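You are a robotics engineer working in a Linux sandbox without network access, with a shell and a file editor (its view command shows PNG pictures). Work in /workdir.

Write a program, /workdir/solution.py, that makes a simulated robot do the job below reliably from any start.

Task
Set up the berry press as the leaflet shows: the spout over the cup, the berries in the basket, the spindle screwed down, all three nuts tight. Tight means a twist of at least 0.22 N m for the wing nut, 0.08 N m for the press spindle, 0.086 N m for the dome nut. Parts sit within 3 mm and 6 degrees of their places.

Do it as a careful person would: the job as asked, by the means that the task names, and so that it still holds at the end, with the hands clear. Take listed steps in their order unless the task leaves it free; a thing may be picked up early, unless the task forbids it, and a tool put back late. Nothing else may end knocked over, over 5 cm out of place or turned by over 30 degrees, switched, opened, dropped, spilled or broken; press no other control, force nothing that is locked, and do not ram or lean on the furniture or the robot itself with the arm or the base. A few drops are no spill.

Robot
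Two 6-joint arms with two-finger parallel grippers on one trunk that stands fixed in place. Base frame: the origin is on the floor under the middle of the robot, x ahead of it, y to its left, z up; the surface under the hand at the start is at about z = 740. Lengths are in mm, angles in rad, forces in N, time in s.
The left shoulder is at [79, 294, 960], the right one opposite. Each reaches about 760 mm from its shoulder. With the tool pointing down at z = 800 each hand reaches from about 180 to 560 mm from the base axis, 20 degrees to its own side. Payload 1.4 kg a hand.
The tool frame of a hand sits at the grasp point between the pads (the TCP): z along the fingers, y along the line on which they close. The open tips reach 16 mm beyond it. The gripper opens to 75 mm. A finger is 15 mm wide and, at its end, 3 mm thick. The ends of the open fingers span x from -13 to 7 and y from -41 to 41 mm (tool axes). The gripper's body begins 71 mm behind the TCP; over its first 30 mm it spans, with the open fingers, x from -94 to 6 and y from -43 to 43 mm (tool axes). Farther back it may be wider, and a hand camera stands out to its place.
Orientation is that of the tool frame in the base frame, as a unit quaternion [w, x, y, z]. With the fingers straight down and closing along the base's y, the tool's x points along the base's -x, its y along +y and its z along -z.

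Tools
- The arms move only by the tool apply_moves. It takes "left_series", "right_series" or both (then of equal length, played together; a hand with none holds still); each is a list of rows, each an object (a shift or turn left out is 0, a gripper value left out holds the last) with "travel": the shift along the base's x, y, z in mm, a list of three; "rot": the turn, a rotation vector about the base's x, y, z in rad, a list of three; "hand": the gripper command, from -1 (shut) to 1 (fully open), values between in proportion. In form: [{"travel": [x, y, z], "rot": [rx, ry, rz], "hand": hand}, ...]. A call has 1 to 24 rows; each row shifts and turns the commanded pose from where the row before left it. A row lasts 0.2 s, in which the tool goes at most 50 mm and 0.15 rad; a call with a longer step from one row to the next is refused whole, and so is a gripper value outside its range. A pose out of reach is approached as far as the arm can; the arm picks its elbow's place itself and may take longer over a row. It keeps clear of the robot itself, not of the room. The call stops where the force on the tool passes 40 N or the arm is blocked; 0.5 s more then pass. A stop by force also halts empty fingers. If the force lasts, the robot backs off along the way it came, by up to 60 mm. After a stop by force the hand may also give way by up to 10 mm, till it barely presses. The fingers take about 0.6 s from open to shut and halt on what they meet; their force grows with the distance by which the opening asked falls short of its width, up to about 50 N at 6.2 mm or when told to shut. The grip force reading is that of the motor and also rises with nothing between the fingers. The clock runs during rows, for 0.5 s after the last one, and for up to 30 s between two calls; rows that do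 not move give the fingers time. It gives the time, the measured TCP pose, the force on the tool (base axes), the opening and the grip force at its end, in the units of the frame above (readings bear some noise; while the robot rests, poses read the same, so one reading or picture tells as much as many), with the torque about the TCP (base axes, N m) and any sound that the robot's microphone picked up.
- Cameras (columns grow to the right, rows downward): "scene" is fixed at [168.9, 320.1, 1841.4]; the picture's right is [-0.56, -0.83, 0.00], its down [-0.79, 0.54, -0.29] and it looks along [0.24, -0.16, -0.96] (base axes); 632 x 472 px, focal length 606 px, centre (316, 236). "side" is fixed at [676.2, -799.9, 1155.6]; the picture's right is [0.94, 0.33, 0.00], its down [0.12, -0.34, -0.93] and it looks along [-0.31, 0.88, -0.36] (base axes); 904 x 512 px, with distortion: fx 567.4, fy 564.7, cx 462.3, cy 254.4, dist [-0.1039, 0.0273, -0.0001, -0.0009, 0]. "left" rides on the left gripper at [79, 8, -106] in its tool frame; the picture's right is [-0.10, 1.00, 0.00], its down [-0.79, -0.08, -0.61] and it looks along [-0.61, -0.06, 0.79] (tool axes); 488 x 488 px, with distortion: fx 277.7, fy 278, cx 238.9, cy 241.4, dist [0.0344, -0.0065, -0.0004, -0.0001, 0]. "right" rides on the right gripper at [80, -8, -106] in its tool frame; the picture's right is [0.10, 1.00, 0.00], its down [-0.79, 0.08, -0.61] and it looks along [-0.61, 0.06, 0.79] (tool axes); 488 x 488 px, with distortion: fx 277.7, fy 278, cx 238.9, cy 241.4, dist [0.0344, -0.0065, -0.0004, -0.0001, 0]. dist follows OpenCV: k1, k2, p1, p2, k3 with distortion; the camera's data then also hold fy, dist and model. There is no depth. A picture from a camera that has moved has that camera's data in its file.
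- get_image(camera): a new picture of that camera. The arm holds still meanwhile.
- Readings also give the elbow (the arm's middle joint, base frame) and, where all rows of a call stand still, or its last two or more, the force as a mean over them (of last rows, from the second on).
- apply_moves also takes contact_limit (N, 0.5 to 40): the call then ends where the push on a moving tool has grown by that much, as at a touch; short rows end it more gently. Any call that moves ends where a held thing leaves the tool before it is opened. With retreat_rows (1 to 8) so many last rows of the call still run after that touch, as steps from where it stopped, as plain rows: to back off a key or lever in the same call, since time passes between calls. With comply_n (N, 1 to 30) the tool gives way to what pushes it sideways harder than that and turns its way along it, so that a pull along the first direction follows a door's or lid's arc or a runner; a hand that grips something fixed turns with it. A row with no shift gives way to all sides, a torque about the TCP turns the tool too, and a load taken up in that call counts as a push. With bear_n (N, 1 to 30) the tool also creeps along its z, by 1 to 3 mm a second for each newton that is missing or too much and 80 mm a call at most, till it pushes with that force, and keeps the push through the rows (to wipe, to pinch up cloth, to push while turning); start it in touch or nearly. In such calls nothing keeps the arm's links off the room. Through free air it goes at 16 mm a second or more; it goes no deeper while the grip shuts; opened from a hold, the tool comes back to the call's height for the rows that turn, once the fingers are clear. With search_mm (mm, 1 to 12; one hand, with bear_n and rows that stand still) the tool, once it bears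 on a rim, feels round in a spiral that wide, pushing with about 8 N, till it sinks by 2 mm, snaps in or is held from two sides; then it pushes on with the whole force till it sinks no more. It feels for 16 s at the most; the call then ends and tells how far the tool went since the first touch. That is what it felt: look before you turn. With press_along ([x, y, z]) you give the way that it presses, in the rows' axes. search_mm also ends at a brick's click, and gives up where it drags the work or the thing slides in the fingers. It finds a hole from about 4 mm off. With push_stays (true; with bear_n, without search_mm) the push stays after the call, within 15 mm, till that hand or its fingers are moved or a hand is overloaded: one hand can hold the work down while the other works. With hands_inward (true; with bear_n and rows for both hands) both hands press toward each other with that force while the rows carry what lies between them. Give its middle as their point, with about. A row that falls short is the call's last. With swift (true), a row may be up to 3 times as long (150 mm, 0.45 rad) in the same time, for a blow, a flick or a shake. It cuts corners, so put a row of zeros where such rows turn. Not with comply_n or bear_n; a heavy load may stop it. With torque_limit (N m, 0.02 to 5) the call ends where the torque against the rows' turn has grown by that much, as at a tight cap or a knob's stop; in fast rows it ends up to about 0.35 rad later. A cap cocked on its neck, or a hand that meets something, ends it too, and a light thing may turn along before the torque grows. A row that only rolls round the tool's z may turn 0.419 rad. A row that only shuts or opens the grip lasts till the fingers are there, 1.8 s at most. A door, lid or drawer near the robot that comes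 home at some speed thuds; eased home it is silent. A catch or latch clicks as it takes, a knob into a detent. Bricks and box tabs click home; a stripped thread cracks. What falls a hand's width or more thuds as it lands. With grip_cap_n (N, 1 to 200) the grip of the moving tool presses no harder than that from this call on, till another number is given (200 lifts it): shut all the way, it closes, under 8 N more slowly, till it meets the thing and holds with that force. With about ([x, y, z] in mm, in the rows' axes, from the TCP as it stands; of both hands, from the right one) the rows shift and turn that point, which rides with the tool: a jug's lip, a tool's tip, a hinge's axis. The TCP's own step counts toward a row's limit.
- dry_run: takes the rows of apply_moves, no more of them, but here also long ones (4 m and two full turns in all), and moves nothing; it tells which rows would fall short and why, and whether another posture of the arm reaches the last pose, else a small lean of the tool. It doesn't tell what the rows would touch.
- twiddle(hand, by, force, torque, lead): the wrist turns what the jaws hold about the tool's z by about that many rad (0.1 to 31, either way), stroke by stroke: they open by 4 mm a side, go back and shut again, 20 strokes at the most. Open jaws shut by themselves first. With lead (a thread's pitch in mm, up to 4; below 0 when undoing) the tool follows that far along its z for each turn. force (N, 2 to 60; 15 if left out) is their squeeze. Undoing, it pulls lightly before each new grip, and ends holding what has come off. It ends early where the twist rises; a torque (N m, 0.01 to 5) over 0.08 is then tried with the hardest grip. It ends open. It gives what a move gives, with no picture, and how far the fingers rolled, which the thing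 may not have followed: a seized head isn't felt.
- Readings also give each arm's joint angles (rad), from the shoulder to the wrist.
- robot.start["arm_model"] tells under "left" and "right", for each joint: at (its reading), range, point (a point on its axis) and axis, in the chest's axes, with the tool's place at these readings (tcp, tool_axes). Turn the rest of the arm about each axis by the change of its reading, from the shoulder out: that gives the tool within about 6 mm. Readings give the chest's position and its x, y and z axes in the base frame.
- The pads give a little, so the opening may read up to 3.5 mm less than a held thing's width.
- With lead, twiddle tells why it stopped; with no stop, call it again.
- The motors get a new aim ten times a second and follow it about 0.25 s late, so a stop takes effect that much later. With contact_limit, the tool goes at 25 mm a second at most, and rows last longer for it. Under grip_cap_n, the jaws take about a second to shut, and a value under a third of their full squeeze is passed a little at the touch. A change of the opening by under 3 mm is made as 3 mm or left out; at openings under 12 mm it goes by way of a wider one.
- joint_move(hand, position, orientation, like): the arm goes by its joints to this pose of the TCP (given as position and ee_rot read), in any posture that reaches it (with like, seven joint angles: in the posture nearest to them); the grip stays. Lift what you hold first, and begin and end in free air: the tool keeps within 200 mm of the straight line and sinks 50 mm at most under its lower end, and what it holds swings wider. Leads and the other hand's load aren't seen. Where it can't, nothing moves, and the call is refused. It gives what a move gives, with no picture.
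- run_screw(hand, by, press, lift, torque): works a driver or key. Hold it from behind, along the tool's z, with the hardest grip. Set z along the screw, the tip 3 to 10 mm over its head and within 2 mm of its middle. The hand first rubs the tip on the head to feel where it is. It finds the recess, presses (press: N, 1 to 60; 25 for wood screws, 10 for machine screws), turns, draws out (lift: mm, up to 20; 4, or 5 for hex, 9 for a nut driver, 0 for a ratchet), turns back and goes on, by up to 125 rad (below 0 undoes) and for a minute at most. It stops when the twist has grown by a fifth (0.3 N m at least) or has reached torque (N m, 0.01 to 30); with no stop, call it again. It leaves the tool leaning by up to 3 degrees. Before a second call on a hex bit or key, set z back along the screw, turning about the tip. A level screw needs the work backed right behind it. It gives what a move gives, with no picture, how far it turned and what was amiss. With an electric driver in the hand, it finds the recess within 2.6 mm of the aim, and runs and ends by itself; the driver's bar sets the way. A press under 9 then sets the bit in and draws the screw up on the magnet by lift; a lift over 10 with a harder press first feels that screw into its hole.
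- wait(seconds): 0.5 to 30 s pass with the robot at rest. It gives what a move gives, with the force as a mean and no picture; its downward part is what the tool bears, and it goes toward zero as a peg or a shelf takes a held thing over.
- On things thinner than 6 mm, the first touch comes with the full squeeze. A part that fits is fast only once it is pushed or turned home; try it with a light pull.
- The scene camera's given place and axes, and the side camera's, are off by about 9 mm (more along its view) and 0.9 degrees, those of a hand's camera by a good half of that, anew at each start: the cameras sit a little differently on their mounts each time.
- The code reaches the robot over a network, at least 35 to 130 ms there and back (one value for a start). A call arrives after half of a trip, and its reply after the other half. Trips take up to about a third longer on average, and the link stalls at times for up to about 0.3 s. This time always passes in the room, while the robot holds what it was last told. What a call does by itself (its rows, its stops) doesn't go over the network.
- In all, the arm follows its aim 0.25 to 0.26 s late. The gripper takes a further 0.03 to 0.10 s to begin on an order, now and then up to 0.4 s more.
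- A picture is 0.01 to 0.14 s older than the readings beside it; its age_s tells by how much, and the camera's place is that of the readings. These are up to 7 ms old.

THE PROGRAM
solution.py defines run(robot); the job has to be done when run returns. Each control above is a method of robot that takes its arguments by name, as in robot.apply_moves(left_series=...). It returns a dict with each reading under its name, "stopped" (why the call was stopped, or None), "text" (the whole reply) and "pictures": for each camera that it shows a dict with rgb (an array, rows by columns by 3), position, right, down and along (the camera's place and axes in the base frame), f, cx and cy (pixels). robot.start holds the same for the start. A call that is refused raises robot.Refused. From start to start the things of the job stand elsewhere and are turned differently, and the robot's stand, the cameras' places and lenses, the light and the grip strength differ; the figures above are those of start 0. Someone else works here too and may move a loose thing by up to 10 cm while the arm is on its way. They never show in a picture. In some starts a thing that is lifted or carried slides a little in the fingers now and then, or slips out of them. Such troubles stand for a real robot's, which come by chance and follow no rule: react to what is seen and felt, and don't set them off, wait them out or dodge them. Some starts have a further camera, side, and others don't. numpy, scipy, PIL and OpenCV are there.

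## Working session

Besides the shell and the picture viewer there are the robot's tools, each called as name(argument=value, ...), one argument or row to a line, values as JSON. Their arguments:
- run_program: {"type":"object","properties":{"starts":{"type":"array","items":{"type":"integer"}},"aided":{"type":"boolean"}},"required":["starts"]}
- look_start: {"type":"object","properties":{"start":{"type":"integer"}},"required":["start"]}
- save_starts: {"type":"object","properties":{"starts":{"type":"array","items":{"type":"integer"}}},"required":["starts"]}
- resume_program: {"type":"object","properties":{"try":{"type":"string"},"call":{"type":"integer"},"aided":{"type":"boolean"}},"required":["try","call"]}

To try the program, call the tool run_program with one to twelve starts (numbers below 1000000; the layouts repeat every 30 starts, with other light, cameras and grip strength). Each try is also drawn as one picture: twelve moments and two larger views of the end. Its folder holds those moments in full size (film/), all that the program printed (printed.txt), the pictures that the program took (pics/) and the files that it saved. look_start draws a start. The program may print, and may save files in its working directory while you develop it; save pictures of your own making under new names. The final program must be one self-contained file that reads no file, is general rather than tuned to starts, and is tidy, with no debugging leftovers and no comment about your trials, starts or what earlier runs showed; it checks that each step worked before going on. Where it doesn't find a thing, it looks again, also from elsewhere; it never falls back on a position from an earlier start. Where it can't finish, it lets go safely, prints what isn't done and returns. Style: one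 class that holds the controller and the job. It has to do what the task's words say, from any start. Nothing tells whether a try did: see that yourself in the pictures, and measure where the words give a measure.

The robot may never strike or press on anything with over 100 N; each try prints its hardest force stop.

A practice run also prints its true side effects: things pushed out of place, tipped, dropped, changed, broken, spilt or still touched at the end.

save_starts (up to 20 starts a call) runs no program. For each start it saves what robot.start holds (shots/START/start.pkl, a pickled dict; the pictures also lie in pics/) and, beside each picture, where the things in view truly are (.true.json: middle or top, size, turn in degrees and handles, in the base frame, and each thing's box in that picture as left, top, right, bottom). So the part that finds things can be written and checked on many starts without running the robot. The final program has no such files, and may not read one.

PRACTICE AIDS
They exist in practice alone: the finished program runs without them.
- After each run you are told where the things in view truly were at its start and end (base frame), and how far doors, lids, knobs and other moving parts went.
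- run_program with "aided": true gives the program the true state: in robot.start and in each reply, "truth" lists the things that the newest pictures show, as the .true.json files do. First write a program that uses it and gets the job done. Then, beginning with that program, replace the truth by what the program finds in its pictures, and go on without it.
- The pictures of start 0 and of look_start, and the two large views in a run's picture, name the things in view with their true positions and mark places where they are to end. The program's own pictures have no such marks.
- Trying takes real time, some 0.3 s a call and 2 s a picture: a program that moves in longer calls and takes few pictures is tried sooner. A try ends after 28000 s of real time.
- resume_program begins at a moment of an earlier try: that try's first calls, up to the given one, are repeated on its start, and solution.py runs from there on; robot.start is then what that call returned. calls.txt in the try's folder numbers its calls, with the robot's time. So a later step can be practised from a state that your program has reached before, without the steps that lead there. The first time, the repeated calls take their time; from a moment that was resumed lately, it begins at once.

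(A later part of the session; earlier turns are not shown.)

```bash
cd /workdir && cat src/p3_vision.py src/p4_arm.py
```

```text
# ---------------------------------------------------------------- pictures

class View:
    """A picture with the pose of its camera, and the means to fit known solids to it."""

    def __init__(self, picture, T=None):
        axes = np.stack([picture["right"], picture["down"], picture["along"]], 1)
        self.T = pose(rot_nearest(axes), picture["position"]) if T is None else T
        self.focal = np.array([picture["f"], picture.get("fy", picture["f"])])
        self.centre = np.array([picture["cx"], picture["cy"]])
        self.dist = np.array(picture.get("dist", np.zeros(5)), float)
        self.rgb = np.asarray(picture["rgb"])
        self.smooth = cv2.GaussianBlur(self.rgb.astype(np.float32), (0, 0), 0.6)
        self.blockers = [([ROBOT], pose())]
        self.strengths, self.levels = None, {}

    def coarser(self, factor):
        """The same view with pixels that are about this many times as large."""
        factor = 1.3 ** max(round(np.log(factor) / np.log(1.3)), 0)
        if factor not in self.levels:
            view = self.levels[factor] = copy(self)
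            view.smooth = cv2.resize(self.smooth, None, fx=1 / factor, fy=1 / factor, interpolation=cv2.INTER_AREA)
            view.focal, view.centre, view.strengths = self.focal / factor, (self.centre + 0.5) / factor - 0.5, None
        self.levels[factor].T = self.T
        return self.levels[factor]

    def project(self, points):
        local = (np.asarray(points, float) - self.T[:3, 3]) @ self.T[:3, :3]
        depth = np.maximum(local[..., 2], 1e-3)
        x, y = local[..., 0] / depth, local[..., 1] / depth
        r = np.minimum(x * x + y * y, 3)
        k1, k2, p1, p2, k3 = self.dist
        g = 1 + r * (k1 + r * (k2 + r * k3))
        u, v = x * g + 2 * p1 * x * y + p2 * (r + 2 * x * x), y * g + p1 * (r + 2 * y * y) + 2 * p2 * x * y
        return np.stack([u, v], -1) * self.focal + self.centre

    def inside(self, pixels, margin=3):
        return ((pixels > margin) & (pixels < np.array(self.smooth.shape[1::-1]) - 1 - margin)).all(-1)

    def tints(self, points):
        """Brightness, redness and blueness, as logarithms, toward a grid of points; NaN beyond the picture."""
        pixels = self.project(points).astype(np.float32)
        red, green, blue = np.moveaxis(np.log(cv2.remap(self.smooth, pixels, None, cv2.INTER_LINEAR) + 10), -1, 0)
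        return np.where(self.inside(pixels)[..., None], np.stack([green, red - green, blue - green], -1), np.nan)

    def behind(self, things, points):
        """Which of the points are hidden by any of the things, given as (solids, pose)."""
        hit = np.zeros(points.shape[:-1], bool)
        for solids, T in things:
            back = inv(T)
            hit[~hit] = hidden(solids, apply(back, points[~hit]), apply(back, self.T[:3, 3]))
        return hit

    def samples(self, solids, T, others=()):
        """The visible edge points of solids at T: points, pixels, normals in the picture, weights."""
        eye = self.T[:3, 3]
        local_eye = apply(inv(T), eye)
        rows = np.vstack([solid.edges(local_eye) for solid in solids])
        points = apply(T, rows[:, :3])
        pixels = self.project(points)
        seen = self.inside(pixels) & ((points - eye) @ self.T[:3, 2] > 15)
        seen[seen] = ~self.behind([(solids, T), *self.blockers, *others], points[seen])
        rows, pixels = rows[seen], pixels[seen]
        tangent = self.project(apply(T, rows[:, :3] + 0.2 * rows[:, 3:6])) - pixels
        length = norm(tangent, axis=1) + 1e-9
        normals = np.stack([tangent[:, 1], -tangent[:, 0]], 1) / length[:, None]
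        return points[seen], pixels, normals, rows[:, 6] * np.minimum(5 * length, 1)

    def nearest_edges(self, pixels, normals, spread):
        """For each pixel, how far along its normal the likeliest edge lies, and how clear it is."""
        reach = np.ceil(2.2 * spread)
        steps = np.arange(-reach - 0.5, reach + 0.6, 0.5)
        colour = 0
        for aside in (-1.2, 0, 1.2):
            grid = pixels[:, None] + steps[:, None] * normals[:, None] + aside * (normals[:, None, ::-1] * (-1, 1))
            colour = colour + cv2.remap(self.smooth, grid.astype(np.float32), None, cv2.INTER_LINEAR,
                                        borderMode=cv2.BORDER_REPLICATE) / 3
        slope = (colour[:, 2:] - colour[:, :-2]) / (colour.mean(1, keepdims=True) + 15)
        grey = slope.mean(2, keepdims=True)
        g = np.sqrt(grey[..., 0] ** 2 + 3 * ((slope - grey) ** 2).sum(2))
        left, mid, right, steps = g[:, :-2], g[:, 1:-1], g[:, 2:], steps[2:-2]
        peak = mid * ((mid >= left) & (mid > right))
        best = np.arange(len(g)), (peak / (peak + 0.12) * np.exp(-0.5 * (steps / spread) ** 2)).argmax(1)
        bend = np.minimum(left[best] - 2 * mid[best] + right[best], -1e-6)
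        distance = steps[best[1]] + 0.25 * np.clip((left[best] - right[best]) / bend, -1, 1)
        return distance, peak[best] ** 2 / (peak[best] ** 2 + 0.07 ** 2)

    def fit(self, solids, T, mean, covariance, others=(), spreads=(3, 2, 1.5, 1.2, 1, 1)):
        """Refines the pose T, given the covariance of its offset from mean.

        Returns the pose, the covariance that is left, and the share of the visible edges that was
        found. Edges may all seem a little too far out or in, which is allowed for as a seventh unknown.
        """
        prior = np.zeros((7, 7))
        prior[:6, :6], prior[6, 6] = inv(covariance), 1 / 0.15 ** 2
        for spread in spreads:
            points, pixels, normals, weights = self.samples(solids, T, others)
            if len(points) < 12:
                return T, covariance, 0.0
            distance, clear = self.nearest_edges(pixels, normals, spread)
            G = np.stack([((self.project(points + 0.01 * e) - pixels) * normals).sum(1) * 100 for e in np.eye(3)], 1)
            outward = pixels - pixels.mean(0)
            swell = (outward * normals).sum(1) / norm(outward, axis=1).mean()
            J = np.column_stack([G, np.cross(points - T[:3, 3], G), swell])
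            x, x0 = np.zeros(7), np.append(offset(T, mean), 0)
            for _ in range(5):
                trust = weights * clear / (1 + (2 * (distance - J @ x) / spread) ** 2) ** 1.5 / spread ** 2
                left = inv(J.T * trust @ J + prior)
                x = left @ (J.T * trust @ distance - prior @ x0)
            T = nudged(T, x[:6])
        found = weights * clear * np.exp(-0.5 * ((distance - J @ x) / 0.8) ** 2)
        return T, left[:6, :6], found.sum() / weights.sum()

    def hunt(self, solids, T, mean, covariance, others):
        """Like fit, for a large thing whose pose is doubtful: the best fit from many leans and turns round T."""
        leans = np.arange(-5, 5.1, 2.5) * DEG
        poses = [nudged(T, np.array([0, 0, 0, *turn])) for turn in product(leans, leans, leans[::2])]
        found = self.coarser(2.2).search(solids, poses, disc_of_shifts(30, 3, (-16, 0, 16)), others)
        fits = [self.fit(solids, start, mean, covariance, others, (5, 4, 3, 2, 1.5, 1, 1)) for _, start in found[:6]]
        return max(fits, key=lambda fit: fit[2], default=(T, covariance, 0.0))

    def fit_askew(self, solids, T, turn, others):
        """The best fit of solids that may be well aside of the pose T, raised or leaning: (pose, share of edges found)."""
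        poses = [turned(T, T[:3, 3], 0.11 * lean) for lean in (0 * UP, *np.eye(3)[:2], *-np.eye(3)[:2])]
        found = self.search(solids, poses, disc_of_shifts(11, 1, (0, 3, 6)), others)
        covariance = np.diag([3, 3, 3, 0.06, 0.06, turn]) ** 2
        fits = [self.fit(solids, start, start, covariance, others)[::2] for _, start in found[:3]]
        return max(fits, key=lambda fit: fit[1], default=(T, 0.0))

    def edge_strengths(self):
        """How clear an edge lies at each pixel, for each of twelve directions of its normal."""
        if self.strengths is None:
            image = cv2.GaussianBlur(self.smooth, (0, 0), 0.5)
            level = cv2.GaussianBlur(image, (0, 0), 3) + 15
            slopes = [cv2.Sobel(image, cv2.CV_32F, dx, 1 - dx, scale=1 / 8) / level for dx in (1, 0)]
            greys = [s.mean(2, keepdims=True) for s in slopes]
            gx, gy = (np.concatenate([g, 1.73 * (s - g)], 2) for s, g in zip(slopes, greys))
            xx, yy, xy = (gx * gx).sum(2), (gy * gy).sum(2), (gx * gy).sum(2)
            turns = [(float(np.cos(a)), float(np.sin(a))) for a in np.arange(12) * PI / 12]
            across = [np.sqrt(np.maximum(c * c * xx + s * s * yy + 2 * c * s * xy, 0)) for c, s in turns]
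            clean = [np.maximum(across[k] - 1.5 * across[k - 6], 0) for k in range(12)]
            self.strengths = np.stack([cv2.GaussianBlur(g / (g + 0.04), (0, 0), 1.0) for g in clean])
        return self.strengths

    def search(self, solids, poses, shifts, others=(), most=160, least=5):
        """The best of the shifts for each of the poses, as (score, pose), the best first."""
        strengths, found = self.edge_strengths(), []
        for T in poses:
            points, _, normals, weights = self.samples(solids, T, others)
            if len(points) < 12:
                continue
            some = np.linspace(0, len(points) - 1, min(most, len(points))).astype(int)
            bins = np.rint(np.arctan2(normals[some, 1], normals[some, 0]) * 12 / PI).astype(int) % 12
            pixels = np.rint(self.project(points[some] + shifts[:, None])).astype(int)
            u, v = (np.clip(pixels[..., i], 0, strengths.shape[2 - i] - 1) for i in (0, 1))
            scores = strengths[bins, v, u] @ weights[some] / (weights[some].sum() + least)
            found.append((scores.max(), shifted(T, shifts[scores.argmax()])))
        return sorted(found, key=lambda item: -item[0])

    def judge(self, part, T, share, others):
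        """The log odds that a part lies at T, from the share of its edges found and the colours in and round it."""
        eye, corners = self.T[:3, 3], apply(T, part.points)
        shadow = eye + (corners - eye) * ((eye[2] - TABLE) / np.maximum(eye[2] - corners[:, 2:], 0.4 * (eye[2] - TABLE)))
        low, high = shadow.min(0)[:2], shadow.max(0)[:2]
        step = max(1.0, (high - low).max() / 70)
        grid = grid_of(flat(*(low + high) / 2, z=TABLE - 1), *(high - low) / 2 + 30 * step, step)
        tints = self.tints(grid)
        inside, clear = self.behind([(part.solids, T)], grid), np.isfinite(tints[..., 0])
        near = cv2.distanceTransform(np.uint8(~inside), cv2.DIST_L2, 3) * step < 14 + 0.1 * part.radius
        clear[near] &= ~self.behind([*self.blockers, *others], grid[near])
        body, rim = inside & clear, near & ~inside & clear
        if body.sum() < 20 or rim.sum() < 20:
            return -np.inf
        contrast = contrasts(tints)
        alike = likeness(contrast, part.tint)
        stray = norm((contrast[body].mean(0) - part.tint) / ((0.13, 0.022, 0.03) + (0, 0.12, 0.17) * np.abs(part.tint)))
        colours = (5 * alike[body].mean() - 4 * min(alike[rim].sum() / body.sum(), 1) - 1.2 * min(stray, 6)
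                   + 4.2 * woodiness(contrast[rim], 0, 0.08).mean() - 5.4)
        return 13.5 * (share - SHARES[part.kind]) + colours * (0.35 if part.kind == "basket" else 1)

    def shown(self, part, T, others):
        """The share of a part at T that is in the picture and behind nothing else."""
        points = apply(T, part.cloud)
        return (self.inside(self.project(points)) & ~self.behind([*self.blockers, *others], points)).mean()

    def grain(self, point):
        """The size of a pixel at a point."""
        return norm(point - self.T[:3, 3]) / self.focal[0]

    def blobs(self, part, grid, contrast, others, most=10):
        """The places on the table at which the colour is most like a part's, from a grid of contrasts 3 mm apart."""
        scale = max(0.15 * (18 if part.kind == "spindle" else min(part.radius, 25 + 0.25 * part.radius)), 1.33)
        alike = likeness(contrast, part.tint).astype(np.float32)
        middle, n = cv2.GaussianBlur(alike, (0, 0), scale), part.radius / 3 + part.top / 6 + scale
        ways = [np.rint(n * rot_z(k * PI / 12)[:2, 0]).astype(int) for k in range(12)]
        through = np.max([np.minimum(np.roll(middle, way, (0, 1)), np.roll(middle, -way, (0, 1))) for way in ways], 0)
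        response = middle - 0.5 * cv2.GaussianBlur(alike, (0, 0), 2.5 * scale) - 0.7 * through
        peaks = (response == cv2.dilate(response, np.ones((int(5 * scale) | 1,) * 2))) & (response > 0.1)
        points, eye = grid[peaks][np.argsort(-response[peaks])], self.T[:3, 3]
        points = points[~self.behind([*self.blockers, *others], points)][:most]
        return eye + (points - eye) * (1 - 0.4 * part.top / (eye[2] - TABLE))

    def match(self, part, point, reach, others):
        """How a part lies best on the table within reach of a point, and how at quite another turn: (odds, pose)."""
        grain = self.grain(point)
        step, period = max(part.radius / 20, 1.2, grain, reach / 25), 2 * PI / part.yaws
        yaws = np.arange(0, period, min(2 * step / part.radius, 0.25)) if part.yaws < 24 else [0]
        coarse = self.coarser(step / grain / 1.3)
        covariance = np.diag([5, 5, 3, 0.01, 0.01, 0.1 if part.yaws < 24 else 0.001]) ** 2
        found = coarse.search(part.solids, [flat(*point[:2], yaw) @ part.rest for yaw in yaws], disc_of_shifts(reach, step), others, 100)
        matches = []
        while found and len(matches) < 2:
            start = found[0][1]
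            T = coarse.fit(part.solids, start, start, covariance, others, (2, 1.5, 1))[0]
            T, _, share = self.fit(part.solids, T, start, covariance, others)
            matches.append((self.judge(part, T, share, others), T))
            if matches[0][0] < -2:
                break
            if part.kind == "pan" and len(matches) == 1:
                return self.spouts(part, T, covariance, others)
            found = [item for item in found if abs(wrap(offset(item[1], T)[5], period)) > period / 4]
        return matches

    def match_near(self, part, T, others):
        """How a part lies best close to the pose T, which may be a little off in every way: (odds, pose)."""
        turns = np.arange(-2, 3) * 0.05 if part.yaws < 24 else [0]
        found = self.search(part.solids, [turned(T, T[:3, 3], turn * UP) for turn in turns], disc_of_shifts(24, 1.5, (-6, 0, 6)), others)
        if not found:
            return -np.inf, T
        covariance = np.diag([12, 12, 4, 0.02, 0.02, 0.1 if part.yaws < 24 else 0.001]) ** 2
        T, _, share = self.fit(part.solids, found[0][1], T, covariance, others)
        odds = max(self.judge(part, T, share, others), 20 * (share - 0.68))
        return odds - 3 * (part.kind == "pan"), T

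    def shows_colour(self, part, points, others):
        """Whether those of a grid of points on a part that are in view mostly have its colour."""
        wood = wood_tint(self.tints(grid_of(flat(*points[0, 0, :2]), 240, 240, 8)))
        tints = self.tints(points)[~self.behind([*self.blockers, *others], points)][:, 1:] - wood
        tints = tints[np.isfinite(tints[:, 0])]
        dbg("   colour", len(tints), np.median(tints, 0) if len(tints) else None)
        return len(tints) > 25 and np.median(tints @ unit(part.tint[1:])) > 0.5 * norm(part.tint[1:])

    def spout_turns(self, pan, T, span, others):
        """A pan whose bowl lies at T, turned by up to span: (score of the spout's edges, pose), the best first."""
        turns = [T @ pose(rot_z(yaw)) for yaw in np.arange(-span, span, min(span / 25, 0.04))]
        return self.search(pan.solids[1:], turns, np.zeros((1, 3)), [*others, (pan.solids[:1], T)], least=40)

    def spouts(self, pan, T, covariance, others):
        """Matches for a pan whose bowl lies at T, with the two likeliest turns of its spout."""
        found, matches = self.spout_turns(pan, T, PI, others), []
        while found and len(matches) < 2:
            T, _, share = self.fit(pan.solids, found[0][1], found[0][1], covariance, others)
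            matches.append((min(self.judge(pan, T, share, others), 0.5 + 30 * max(found[0][0] - 0.15, 0)), T))
            found = [item for item in found if abs(offset(item[1], T)[5]) > 0.5]
        return matches


def disc_of_shifts(radius, step, heights=(0,)):
    ticks = np.arange(-(radius // step), radius // step + 1) * step
    return np.array([(x, y, z) for x in ticks for y in ticks for z in heights if np.hypot(x, y) <= radius], float)


def grid_of(T, half_x, half_y, step):
    """Points on the x-y plane of the pose T, rows along x and columns along y."""
    x, y = np.meshgrid(np.arange(-half_x, half_x + 1, step), np.arange(-half_y, half_y + 1, step), indexing="ij")
    return apply(T, np.stack([x, y, 0 * x], -1))


def wood_tint(tints):
    """The table's redness and blueness in this light, from tints that mostly show it."""
    tint = np.array(WOOD)
    for spread in (0.12, 0.07, 0.05, 0.05):
        weights = woodiness(tints, tint, spread)
        tint = (np.nansum(tints[..., 1:] * weights[..., None], (0, 1)) + WOOD) / (weights.sum() + 1)
    return tint


def woodiness(tints, tint, spread=0.05):
    """How much each of the tints is like the table's, from 0 to 1."""
    return np.nan_to_num(np.exp(-0.5 * (((tints[..., 1:] - tint) / (0.7 * spread, spread)) ** 2).sum(-1)))


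def contrasts(tints):
    """A grid of tints less those of the bare table round each."""
    weights = woodiness(tints, wood_tint(tints))[..., None] + 1e-9
    sums = np.dstack([np.nan_to_num(tints) * weights, weights])
    sums = cv2.resize(cv2.GaussianBlur(sums[::2, ::2], (0, 0), 6), sums.shape[1::-1]) + 0.01 * sums.sum((0, 1)) / weights.sum()
    return tints - sums[..., :3] / sums[..., 3:]


def likeness(contrast, tint):
    """How likely each contrast is to come from a thing of this tint, rather than from the table or something else."""
    spread, grain = (0.35, 0.045, 0.06) + (0, 0.35, 0.4) * np.abs(tint), np.array([0.15, 0.025, 0.035])
    own = np.exp(-0.5 * (((contrast - tint) / spread) ** 2).sum(-1))
    table = np.exp(-0.5 * ((contrast / grain) ** 2).sum(-1)) * (spread / grain).prod()
    return np.nan_to_num(own / (own + table + 0.03))


def find_table(view, step=6):
    """The spot of the table top, with its x pointing away from the robot, from its colour and its edges."""
    tint = wood_tint(view.tints(grid_of(flat(520, 0), 160, 350, step)))
    rows, columns = (2 * TABLE_HALF / step).astype(int)
    best = (-np.inf,)
    for yaw in np.arange(-75, 75, 1.0) * DEG:
        grid = grid_of(flat(0, 0, yaw) @ pose(p=(550, 0, 0)), 600, 1000, step)
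        tints = view.tints(grid)
        votes = np.where(np.isnan(tints[..., 0]), 0, np.minimum(woodiness(tints, tint), 0.4) - 0.1)
        score = cv2.blur(votes, (columns, rows), borderType=cv2.BORDER_CONSTANT)
        for axis, length, apart in ((0, (columns, 2), rows), (1, (2, rows), columns)):
            slope = np.nan_to_num(norm(np.gradient(tints * (1, 2, 2), axis=axis), axis=2))
            edge = cv2.blur(np.minimum(slope, 0.15), length, borderType=cv2.BORDER_CONSTANT)
            score += 0.25 * (np.roll(edge, apart // 2, axis) + np.roll(edge, -apart // 2, axis))
        best = max(best, (score.max(), *grid.reshape(-1, 3)[score.argmax(), :2], yaw))
    return np.array(best[1:])


# ---------------------------------------------------------------- an arm

JOINT_LOW = np.array([-2.58, -1.53, 0.38, -1.535, 0.4, -2.059])
JOINT_HIGH = np.array([3.01, 2.05, 2.9, 1.535, 2.74, 2.059])
WRIST_TO_TCP = np.array([-44.0, 0.0, -166.3])
UPPER_ARM, FOREARM = 264.0, np.array([245.0, 0.0, 60.0])
STIFFNESS = np.array([80.0, 80.0, 80.0, 10.0, 10.0, 10.0]) * 1000
FRICTION = np.array([4.2, 6.5, 7.5, 6.8, 7, 6.2]) / 1000
PLAY = np.array([0.1, 0.1, 0.15, 0.2, 0.2, 0.2]) * DEG
ERROR_MEAN = np.array([0, 0, 0, 0, 0, 0, 0.6, 0, 0, 0]) * DEG
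ERROR_SPREAD = np.array([1.5, 1.0, 1.0, 1.8, 2.5, 3.0, 0.4, 0.4, 0.4, 0.3]) * DEG
BODY = np.array([(-44, 0, -125, 37), (-44, 0, -166, 38), (50, 0, -118, 10), (20, 0, -122, 10),
                 *[(x, y, z, 10) for x, z in ((87, -114), (72, -119)) for y in (-12, 12)],
                 *[(x, y, -86, 15) for x in (-80, -56, -32, -8) for y in (-29, 0, 29)]], float)
FINGER_BALLS = np.array([(x, r - 0.3, z, r)
                         for z, r in ((13, 2.4), (7, 2.7), (0, 3.2), (-8, 4), (-17, 5), (-28, 7.5), (-42, 10.5), (-60, 13))
                         for x in np.linspace(7 - r, 1.4 * r - 3.5 - 0.95 * (14.5 - z), 2 if z > 10 else 4)]
                        + [(-52, 9, -47, 9), *[(x, y, z, 8) for x, z in ((-1, -61), (-72, -58), (-87, -61)) for y in (8, 22)]])


def straightness(q):
    """How far the elbow is into the last of its range, where the arm is hard to control and its readings stray."""
    return np.maximum(0.8 - q[..., 2], 0)


def hand_balls(gap):
    """Balls (x, y, z, r) in the tool frame that cover the gripper, its camera and its fingers."""
    finger = FINGER_BALLS + (0, gap / 2, 0, 0)
    return np.vstack([BODY, finger, finger * (1, -1, 1, 1)])


def moved_balls(T, balls):
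    return np.column_stack([apply(T, balls[:, :3]), balls[:, 3]])


class Arm:
    """What is known of one arm: its kinematics, the errors of its readings, its camera and its load.

    A "reading" is a set of joint angles as the motors count them; a pose is where the tool truly is.
    """

    def __init__(self, name, slot):
        self.name, self.slot = name, slot
        s = self.side = 1 if name == "left" else -1
        self.base = np.array([60.0, 300.0 * s, 960.0])
        axes = [(-0.0975 * s, 0.9952, 0), (-0.7869, -0.0771 * s, -0.6123), (-0.6094, -0.0597 * s, 0.7906)]
        self.mount = pose(rot_nearest(np.transpose(axes)), (79.6, 7.9 * s, -106.5))
        self.errors = ERROR_MEAN.copy()
        self.views = self.lookouts()
        self.q = self.command = self.picture = None
        self.bias = pose()
        self.gap, self.calls, self.tried = 75.0, 0, []
        self.load = self.load_pose = self.load_guess = self.grip = None

    def chain(self, q):
        """The tool's pose by the readings, and balls that cover the arm."""
        R = rot_z(-self.side * q[0])
        shoulder = self.base + 20 * R[:, 0]
        elbow = shoulder + R @ rot_y(q[1])[:, 2] * UPPER_ARM
        wrist = elbow + R @ rot_y(q[1] + q[2] - PI / 2) @ FOREARM
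        R = R @ rot_y(q[1] + q[2] + q[3] - PI)
        knuckle = wrist - 74 * R[:, 2]
        centres = [*np.linspace(shoulder, elbow, 6)[2:], *np.linspace(elbow, wrist, 6)[1:], knuckle + 45 * R[:, 0]]
        R = R @ rot_x(self.side * (q[4] - PI / 2)) @ rot_z(self.side * q[5])
        return pose(R @ DOWN, knuckle + R @ WRIST_TO_TCP), np.column_stack([centres, np.full(10, 42.0)])

    def forward(self, q):
        return self.chain(q)[0]

    def inverse(self, T):
        """The readings for one or many tool poses. Out of reach, the elbow's lies beyond its limit."""
        R = T[..., :3, :3] * (-1, 1, -1)
        x, y, z = np.moveaxis(T[..., :3, 3] - R @ WRIST_TO_TCP - self.base, -1, 0)
        heading = np.arctan2(y, x)
        c, s = np.cos(heading)[..., None], np.sin(heading)[..., None]
        ahead, aside = c * R[..., 0, :] + s * R[..., 1, :], c * R[..., 1, :] - s * R[..., 0, :]
        pitch = np.arctan2(ahead[..., 2], R[..., 2, 2])
        swing, roll = np.arcsin(np.clip(-aside[..., 2], -1, 1)), np.arctan2(aside[..., 0], aside[..., 1])
        r, z, length = np.hypot(x, y) - 20 + 74 * np.sin(pitch), z + 74 * np.cos(pitch), norm(FOREARM)
        bend = np.arccos(np.clip((r * r + z * z - UPPER_ARM ** 2 - length ** 2) / (2 * UPPER_ARM * length), -1, 1))
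        q2 = np.arctan2(r, z) - np.arctan2(length * np.sin(bend), UPPER_ARM + length * np.cos(bend))
        q3 = bend + np.arctan2(FOREARM[2], FOREARM[0])
        side = self.side
        return np.stack([-side * heading, q2, q3, pitch - q2 - q3 + PI, PI / 2 + side * swing, side * roll], -1)

    @staticmethod
    def levers(q):
        """How much gravity bends each of the four middle joints."""
        elbow, hand = np.sin(q[..., 1] + q[..., 2] - 0.24), np.sin(q[..., 1] + q[..., 2] + q[..., 3])
        return np.stack([0.65 * np.sin(q[..., 1]) + 0.45 * elbow + 0.15 * hand, elbow + 0.35 * hand, hand,
                         np.cos(q[..., 4])], -1)

    def friction(self, q):
        """How far each moving joint trails its command."""
        return FRICTION + (0, 0.008 * abs(self.levers(q)[0]), 0, 0, 0, 0)

    def error(self, q):
        """True minus read joint angles: fixed offsets, and sag."""
        error = np.zeros_like(q) + self.errors[:6]
        error[..., 1:5] += self.errors[6:] * self.levers(q)
        return error

    def tool(self, q=None):
        q = self.q if q is None else q
        return self.forward(q + self.error(q))

    def solve(self, T):
        """The readings at which the tool truly has the pose T."""
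        q = self.inverse(T)
        return q - self.error(q - self.error(q))

    def slack(self, T):
        """How far the joint nearest to its limit is from it, with the tool at T. A straight elbow counts double."""
        q = self.solve(T)
        slack = np.minimum((q - JOINT_LOW) * (1, 1, 0.5, 1, 1, 1), JOINT_HIGH - q).min(-1)
        return np.where(self.inverse(T)[..., 2] < 0.3, -1, slack)

    def wariness(self, tools):
        """A cost for each of the tool's poses that grows with its likeness to holds that came to nothing."""
        cost = 0
        for T in self.tried:
            cost += 3 * np.exp(-(((tools - T)[..., :3, :] / (0.5, 0.5, 0.5, 50)) ** 2).sum((-1, -2)))
        return cost

    def lookouts(self):
        """A coarse grid of the tool's poses from which its camera may look at the table."""
        poses = np.array([pose(aim((bearing + turn) * DEG, lean * DEG), self.base + rot_z(bearing * DEG) @ (reach, 0, z))
                          for bearing in np.arange(-60, 91, 15) * self.side for reach in range(190, 560, 60) for z in (-120, -50, 25, 90)
                          for lean in (-25, -10, 5, 20, 35) for turn in (-40, 0, 40)])
        return poses[(self.slack(poses) > 0.15) & (self.solve(poses)[:, 1] > -0.6)]

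    def view(self, tool):
        """The camera's newest picture, as if taken with the tool at this pose."""
        view = View(self.picture, tool @ self.mount)
        view.blockers.append((finger_solids(self.gap, 1.2) + [RAIL], tool))
        return view

    def bearing(self, p):
        return np.arctan2(p[1] - self.base[1], p[0] - self.base[0])

    def distance(self, p):
        return np.hypot(p[0] - self.base[0], p[1] - self.base[1])

    def jacobian(self, q, point=None):
        """Shift and turn, for each joint, of the tool or of a point that rides with it."""
        T = self.forward(q)
        J = np.stack([offset(self.forward(q + 1e-5 * e), T) * 1e5 for e in np.eye(6)], 1)
        if point is not None:
            J[:3] += np.cross(J[3:].T, point - T[:3, 3]).T
        return J

    def push(self, q, force):
        """How far the commands have to lead the joints for the tool to push with this force and bear its load."""
        torques = self.jacobian(q)[:3].T @ force if np.any(force) else 0
        if self.load:
            torques += self.jacobian(q, apply(self.forward(q) @ self.load_pose, self.load.centre))[2] * self.load.weight
        return torques / STIFFNESS
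```

```bash
cd /workdir && cat src/p5_control.py
```

```text
# ---------------------------------------------------------------- the job

RELAY_COST = 9
CATCH = 0.5
FOUND, SURE = 1.5, 3.5
SPOUT = 0.17
TRIES = 8
POOR_SIGHT, FAIR_SIGHT, GOOD_SIGHT = 60, 78, 115
AWKWARD = 8
SHORT, STUCK = "out of reach", "the arm was blocked;"
SEARCH = [(0, 0), (0, 0), (2.5, 0), (-2.5, 0), (0, 2), (0, -2), (0, 0), (5, 0), (-5, 0), *product((2.5, -2.5), (2.2, -2.2))]

# A part's way in one hand: the tool's pose on it at the start, then the poses of part and tool at the end.
Leg = namedtuple("Leg", "cost arm grip grasp place tool last")
# A straight pull on the post at this x of the frame, and the spots through which the frame goes.
Pull = namedtuple("Pull", "arm post heading length spots")


class Trouble(Exception):
    """A step did not go as it should."""


class BerryPress:
    def __init__(self, robot):
        self.robot = robot
        self.left, self.right = self.arms = Arm("left", slice(0, 10)), Arm("right", slice(10, 20))
        names = ["frame", "holder", "leaflet", *STEPS]
        self.parts = {name: Part(name, slice(20 + 3 * i, 23 + 3 * i)) for i, name in enumerate(names)}
        self.frame = self.parts["frame"]
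        self.covariance = np.diag(np.concatenate([ERROR_SPREAD, ERROR_SPREAD, np.ones(3 * len(names))]) ** 2)
        self.table = flat(*find_table(View(robot.start["pictures"]["scene"])))
        self.area = self.reply = None
        self.read(robot.start)
        for arm in self.arms:
            arm.command = arm.forward(arm.q)

    # ------------------------------------------------------------ controls

    def read(self, reply):
        self.reply = reply
        for arm in self.arms:
            w, *v = unit(np.array(reply[arm.name + "_ee_rot"], float))
            R = rot_exp(2 * np.arctan2(norm(v), w) * unit(np.array(v)))
            arm.q = arm.inverse(pose(R, reply[arm.name + "_position"]))
            arm.gap = reply[arm.name + "_finger_gap"]
        return reply

    def force(self, arm):
        return np.array(self.reply[arm.name + "_contact_force"], float)

    def twist(self, arm):
        return self.reply[arm.name + "_moment"][2]

    def send(self, arm, commands, gaps=None, **options):
        """Commands a series of readings, a row for each. Returns why it stopped, if it did."""
        rows, last = [], arm.command
        for i, q in enumerate(commands):
            T = arm.forward(np.clip(q, JOINT_LOW, JOINT_HIGH))
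            step = offset(T, last)
            n = int(max(norm(step[:3]) / 49, norm(step[3:]) / (0.44 if options.get("swift") else 0.148))) + 1
            row = {"travel": (step[:3] / n).tolist(), "rot": (step[3:] / n).tolist()}
            if gaps is not None and gaps[i] is not None:
                row["hand"] = float(np.clip(gaps[i] / 37.5 - 1, -1, 1))
            rows += [row] * n
            last = T
        for i in range(0, len(rows), 24):
            arm.calls += 1
            reply = self.read(self.robot.apply_moves(**{arm.name + "_series": rows[i:i + 24]}, **options))
            if reply["stopped"] or SHORT in reply["text"]:
                arm.command = arm.forward(arm.q)
                if not reply["stopped"]:
                    dbg("   SHORT", [line for line in reply["text"].split("\n") if SHORT in line])
                    self.resync(arm)
                return reply["stopped"] or SHORT
        arm.command = last
        return None

    def resync(self, arm):
        """The robot's commanded pose creeps from call to call; this sets it to what it is meant to be."""
        v = rot_log(arm.command[:3, :3])
        turn = [float(np.cos(norm(v) / 2)), *(np.sin(norm(v) / 2) * unit(v)).tolist()]
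        try:
            self.read(self.robot.joint_move(hand=arm.name, position=arm.command[:3, 3].tolist(), orientation=turn,
                                            like=np.insert(arm.inverse(arm.command), 2, 0).tolist()))
            arm.calls = 0
        except self.robot.Refused:
            pass

    def commands(self, arm, path, force=0):
        """The commands that lead the joints through these readings against friction and the load's weight."""
        commands, ways, path = [], np.zeros(6), np.array([arm.q, *path])
        for i, q in enumerate(path[1:]):
            ahead = path[i + 1:] - path[i]
            far = np.abs(ahead) > 0.003
            ways = np.where(far.any(0), np.sign(ahead[far.argmax(0), range(6)]), ways)
            commands.append(q + ways * arm.friction(q) + arm.push(q, force))
        return commands

    def follow(self, arm, path, gap=None, force=0, **options):
        """Leads the joints through a series of readings. Friction may hold them up once; any other stop is trouble."""
        for again in (False, True):
            stopped = self.send(arm, self.commands(arm, path, force), [gap] * len(path), **options)
            if not stopped:
                return
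            if again or STUCK not in stopped:
                raise Trouble("the %s arm was stopped: %s" % (arm.name, stopped))
            self.resync(arm)
            path = path[norm(np.array(path) - arm.q, axis=1).argmin():]

    @staticmethod
    def straight(arm, start, end, pace):
        """Readings along a straight line, about pace mm apart and closer toward the end."""
        step = offset(end, start)
        n = int(max(norm(step[:3]) / pace, norm(step[3:]) / 0.12)) + 1
        shares = [*np.arange(1, n) / n, 1 - 0.45 / n, 1 - 0.15 / n, 1] if norm(step[:3]) > 5 * n else np.arange(1, n + 1) / n
        return [arm.solve(nudged(start, step * share)) for share in shares]

    def slide(self, arm, T, pace=15.0, **options):
        self.follow(arm, self.straight(arm, arm.tool(), T, pace), **options)

    def rise(self, arm, height):
        """Lifts the tool by this much: straight up where the arm has the reach."""
        T = arm.tool()
        self.slide(arm, arm.tool(self.raised(arm, T, T[2, 3] + height, min(arm.slack(T) - 0.05, 0.1))))

    def land(self, arm, T, lead=(), tolerance=2.0):
        """Follows the readings in lead, then comes down on the pose T; again if it ends too high or aside."""
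        target = T
        for _ in range(3):
            self.follow(arm, [*lead, *(arm.solve(shifted(target, h * UP)) for h in (8, 4, 1.5, 0))])
            miss = offset(T, arm.tool())[:3]
            dbg("   land", miss)
            if np.abs(miss).max() < tolerance:
                break
            target, lead = shifted(target, 0.6 * miss), [arm.solve(shifted(T, 9 * UP))]
        return miss

    def fingers(self, arm, gap, squeeze=200):
        if self.send(arm, [arm.q, arm.q], [None, gap], grip_cap_n=squeeze):
            self.send(arm, [arm.q], [gap], grip_cap_n=squeeze)

    # ------------------------------------------------------------ where things are

    def pose_of(self, part):
        for arm in self.arms:
            if arm.load is part:
                return arm.tool() @ arm.load_pose
        if part.seat is not None:
            return self.pose_of(self.frame) @ part.seat
        return None if part.spot is None else flat(*part.spot) @ part.rest

    def standing(self, but=()):
        """The parts with known places that are in no hand."""
        return [part for part in self.parts.values()
                if (part.spot is not None or part.seat is not None) and part not in but]

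    def unsettle(self, part, spread, turn):
        """Forgets what is known of a part's spot, but for this much."""
        self.covariance[part.slot] = self.covariance[:, part.slot] = 0
        self.covariance[part.slot, part.slot] = np.diag([spread, spread, turn]) ** 2

    def look(self, arm):
        arm.picture = self.robot.get_image(camera=arm.name)["pictures"][arm.name]
        return arm.view(arm.tool())

    def outlook(self, arm, tool):
        """How much of the frame's edges the hand's camera has in view with the tool at this pose."""
        others = [(part.solids, self.pose_of(part)) for part in self.standing([self.frame])]
        if arm.load:
            others.append((arm.load.solids, tool @ arm.load_pose))
        return arm.view(tool).samples(self.frame.solids, self.pose_of(self.frame), others)[3].sum()

    def screens(self, view, part, T):
        """The other parts that may hide this one."""
        eye = view.T[:3, 3]
        found = []
        for other in self.standing([part]) + [arm.load for arm in self.arms if arm.load not in (None, part)]:
            place = self.pose_of(other)
            ray, to = T[:3, 3] - eye, place[:3, 3] - eye
            if norm(to - ray * np.clip(to @ ray / (ray @ ray), 0, 1)) < part.size + other.size:
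                found.append((other.solids, place))
        return found

    @staticmethod
    def fit_mount(views, nominal, mount):
        """Refines a camera's pose on its hand from (view, fingers) pairs. Returns the share of edges found, and the pose."""
        prior = np.diag(1 / np.array([4, 4, 4, 0.005, 0.005, 0.005]) ** 2)
        for spread in (4, 3, 2, 1.5, 1, 1):
            rows = []
            for view, solids in views:
                view.T = mount
                points, pixels, normals, weights = view.samples(solids, pose())
                distance, clear = view.nearest_edges(pixels, normals, spread)
                G = np.stack([((pixels - view.project(points + 0.01 * e)) * normals).sum(1) * 100 for e in np.eye(3)], 1)
                rows.append(np.column_stack([G, np.cross(points - mount[:3, 3], G), distance, weights * clear, weights]))
            rows = np.vstack(rows)
            J, distance, x = rows[:, :6], rows[:, 6], np.zeros(6)
            for _ in range(4):
                trust = rows[:, 7] / (1 + (2 * (distance - J @ x) / spread) ** 2) ** 1.5 * 1.3 / spread ** 2
                x = np.linalg.solve(J.T * trust @ J + prior, J.T * trust @ distance - prior @ offset(mount, nominal))
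            mount = nudged(mount, x)
        return (rows[:, 7] * (np.abs(distance - J @ x) < 0.7)).sum() / rows[:, 8].sum(), mount

    def find_mount(self, arm):
        """Finds where the camera sits on the hand from pictures of the fingers at two openings."""
        views, starts = [], []
        for gap in (30, 75):
            self.fingers(arm, gap)
            view, solids = self.look(arm), finger_solids(gap)
            view.T, view.blockers = arm.mount, []
            views.append((view, solids))
            for depth in (-12, -6, 0, 6, 12):
                starts.append(view.search(solids, [pose()], disc_of_shifts(16, 0.5, [depth]) @ arm.mount[:3, :3].T)[0][1])
        arm.mount = max((self.fit_mount(views, arm.mount, inv(T) @ arm.mount) for T in starts), key=lambda fit: fit[0])[1]

    def expect(self, arm, part):
        """How a part's seeming pose depends on what is unknown, and the covariance of that pose."""
        p = self.pose_of(part)[:3, 3]
        J = arm.jacobian(arm.q, p)
        H = np.zeros((6, len(self.covariance)))
        H[:, arm.slot] = -np.hstack([J, J[:, 1:5] * arm.levers(arm.q)])
        H[:, part.slot] = np.transpose([np.eye(6)[0], np.eye(6)[1], [part.spot[1] - p[1], p[0] - part.spot[0], 0, 0, 0, 1]])
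        noise = np.repeat((0.3, 0.003), 3) + straightness(arm.q) * np.repeat((30, 0.1), 3)
        return H, H @ self.covariance @ H.T + J * PLAY ** 2 @ J.T + np.diag(noise) ** 2

    def sight(self, arm, view, part, start=None, hopeless=0.0):
        """Fits a part on the table to a hand's picture, and learns from it about the part and the arm.

        Returns where the part is for this hand, or None where it isn't seen as expected. A frame
        that fits badly, but for more than the hopeless share, puts the arm's calibration in doubt.
        """
        mean = self.pose_of(part)
        H, S = self.expect(arm, part)
        others = self.screens(view, part, mean)
        if part is self.frame and view.samples(part.solids, mean, others)[3].sum() < POOR_SIGHT:
            dbg("   poor sight")
            return None
        if start is None:
            radius = np.clip(2.5 * np.sqrt(max(S[0, 0], S[1, 1])), 4, 45)
            turn = 0 if part.yaws > 4 else min(2.5 * np.sqrt(S[5, 5]), PI)
            step = min(3 / part.size, 0.2) * (1 + turn)
            poses = [flat(*part.spot + (0, 0, k * step)) @ part.rest for k in np.arange(-(turn // step), turn // step + 1)]
            heights = np.array([-1.5, 0, 1.5]) * np.sqrt(S[2, 2]) if S[2, 2] > 9 else [0]
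            found = view.search(part.solids, poses, disc_of_shifts(radius, max(1.0, radius / 22), heights), others)
            start = found[0][1] if found else mean
        spreads = (6, 4, 3, 2, 1.5, 1, 1) if S[3, 3] + S[4, 4] > 0.02 ** 2 and part.size > 60 else (3, 2, 1.5, 1.2, 1, 1)
        T, left, share = view.fit(part.solids, start, mean, S, others, spreads)
        if part is self.frame and hopeless < share < 0.6:
            doubt = np.zeros(len(self.covariance))
            doubt[arm.slot], doubt[part.slot] = ERROR_SPREAD ** 2, (12 ** 2, 12 ** 2, 0.06 ** 2)
            rival = view.hunt(part.solids, T, mean, S + H * doubt @ H.T, others)
            dbg("   hunt %.2f %.2f" % (share, rival[2]))
            if rival[2] > max(share + 0.06, 0.52):
                dbg("   RECAL", show(offset(rival[0], T)))
                (T, left, share), S = rival, S + H * doubt @ H.T
                self.covariance += np.diag(doubt)
        x = offset(T, mean)
        self.note(view, part, T, others, share, x, x @ inv(S) @ x)
        if share < part.enough * (1 if part is self.frame else 0.8) or x @ inv(S) @ x > 30:
            return None
        gain = self.covariance @ H.T @ inv(S)
        self.covariance -= gain @ (S - left) @ gain.T
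        change, before = gain @ x, arm.tool()
        for each in self.arms:
            each.errors += change[each.slot]
        for each in self.parts.values():
            if each.spot is not None:
                each.spot += change[each.slot]
        shift = arm.tool() @ inv(before)
        view.T = shift @ view.T
        view.blockers[-1] = view.blockers[-1][0], arm.tool()
        if part is self.frame:
            arm.bias = shift @ T @ inv(self.pose_of(part))
        return shift @ T

    def pinpoint(self, arm, part):
        """Finds a part near its known place in a new picture. Returns where it is for this hand, or None."""
        if part.seat is not None:
            return self.look_at_press(arm)[1] @ part.seat
        view, known = self.look(arm), self.pose_of(part)
        others = self.screens(view, part, known)
        odds, T = view.match_near(part, known, others)
        matches = [(odds + 2, T)] + view.match(part, np.append(part.spot[:2], TABLE), 45, others)
        dbg("   pinpoint", [(round(float(odds), 1), part.spot_at(T) - part.spot) for odds, T in matches])
        matches = [(odds + 2 * (abs(part.spot_at(T) - part.spot)[2] < 0.3), T) for odds, T in matches if odds > -1.2]
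        if not matches:
            return None
        T = max(matches, key=lambda match: match[0])[1] @ inv(part.rest)
        part.spot = part.spot_at(T @ part.rest)
        self.unsettle(part, 10, 0.15)
        return self.sight(arm, view, part, flat(*part.spot, T[2, 3]) @ part.rest)

    def refit(self, view, part, mean, spread, lean, turn, axes=np.eye(3)):
        """Fits a part that is near the pose mean. Returns its pose, and the share of its edges found."""
        others = self.screens(view, part, mean)
        covariance = np.diag([0, 0, 0, lean, lean, turn]) ** 2.0
        covariance[:3, :3] = axes * np.square(spread) @ axes.T
        shifts = disc_of_shifts(2.5, 0.25) * spread @ axes.T
        step = 2 / part.size
        poses = [mean @ pose(rot_z(k * step)) for k in np.arange(-(2 * turn // step), 2 * turn // step + 1)]
        found = view.search(part.solids, poses, shifts, others)
        if not found:
            return mean, 0.0
        T, _, share = view.fit(part.solids, found[0][1], mean, covariance, others)
        if part.kind == "pan":
            score, start = max(view.spout_turns(part, T, 0.35, others), key=lambda item: item[0], default=(0, T))
            dbg("   spout %.2f %.1f" % (score, offset(start, T)[5] / DEG))
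            if score > SPOUT:
                T, _, share = view.fit(part.solids, start, mean @ inv(T) @ start, covariance, others)
        self.note(view, part, T, others, share, offset(T, mean), 0)
        return T, share

    def note(self, *_):
        pass
```

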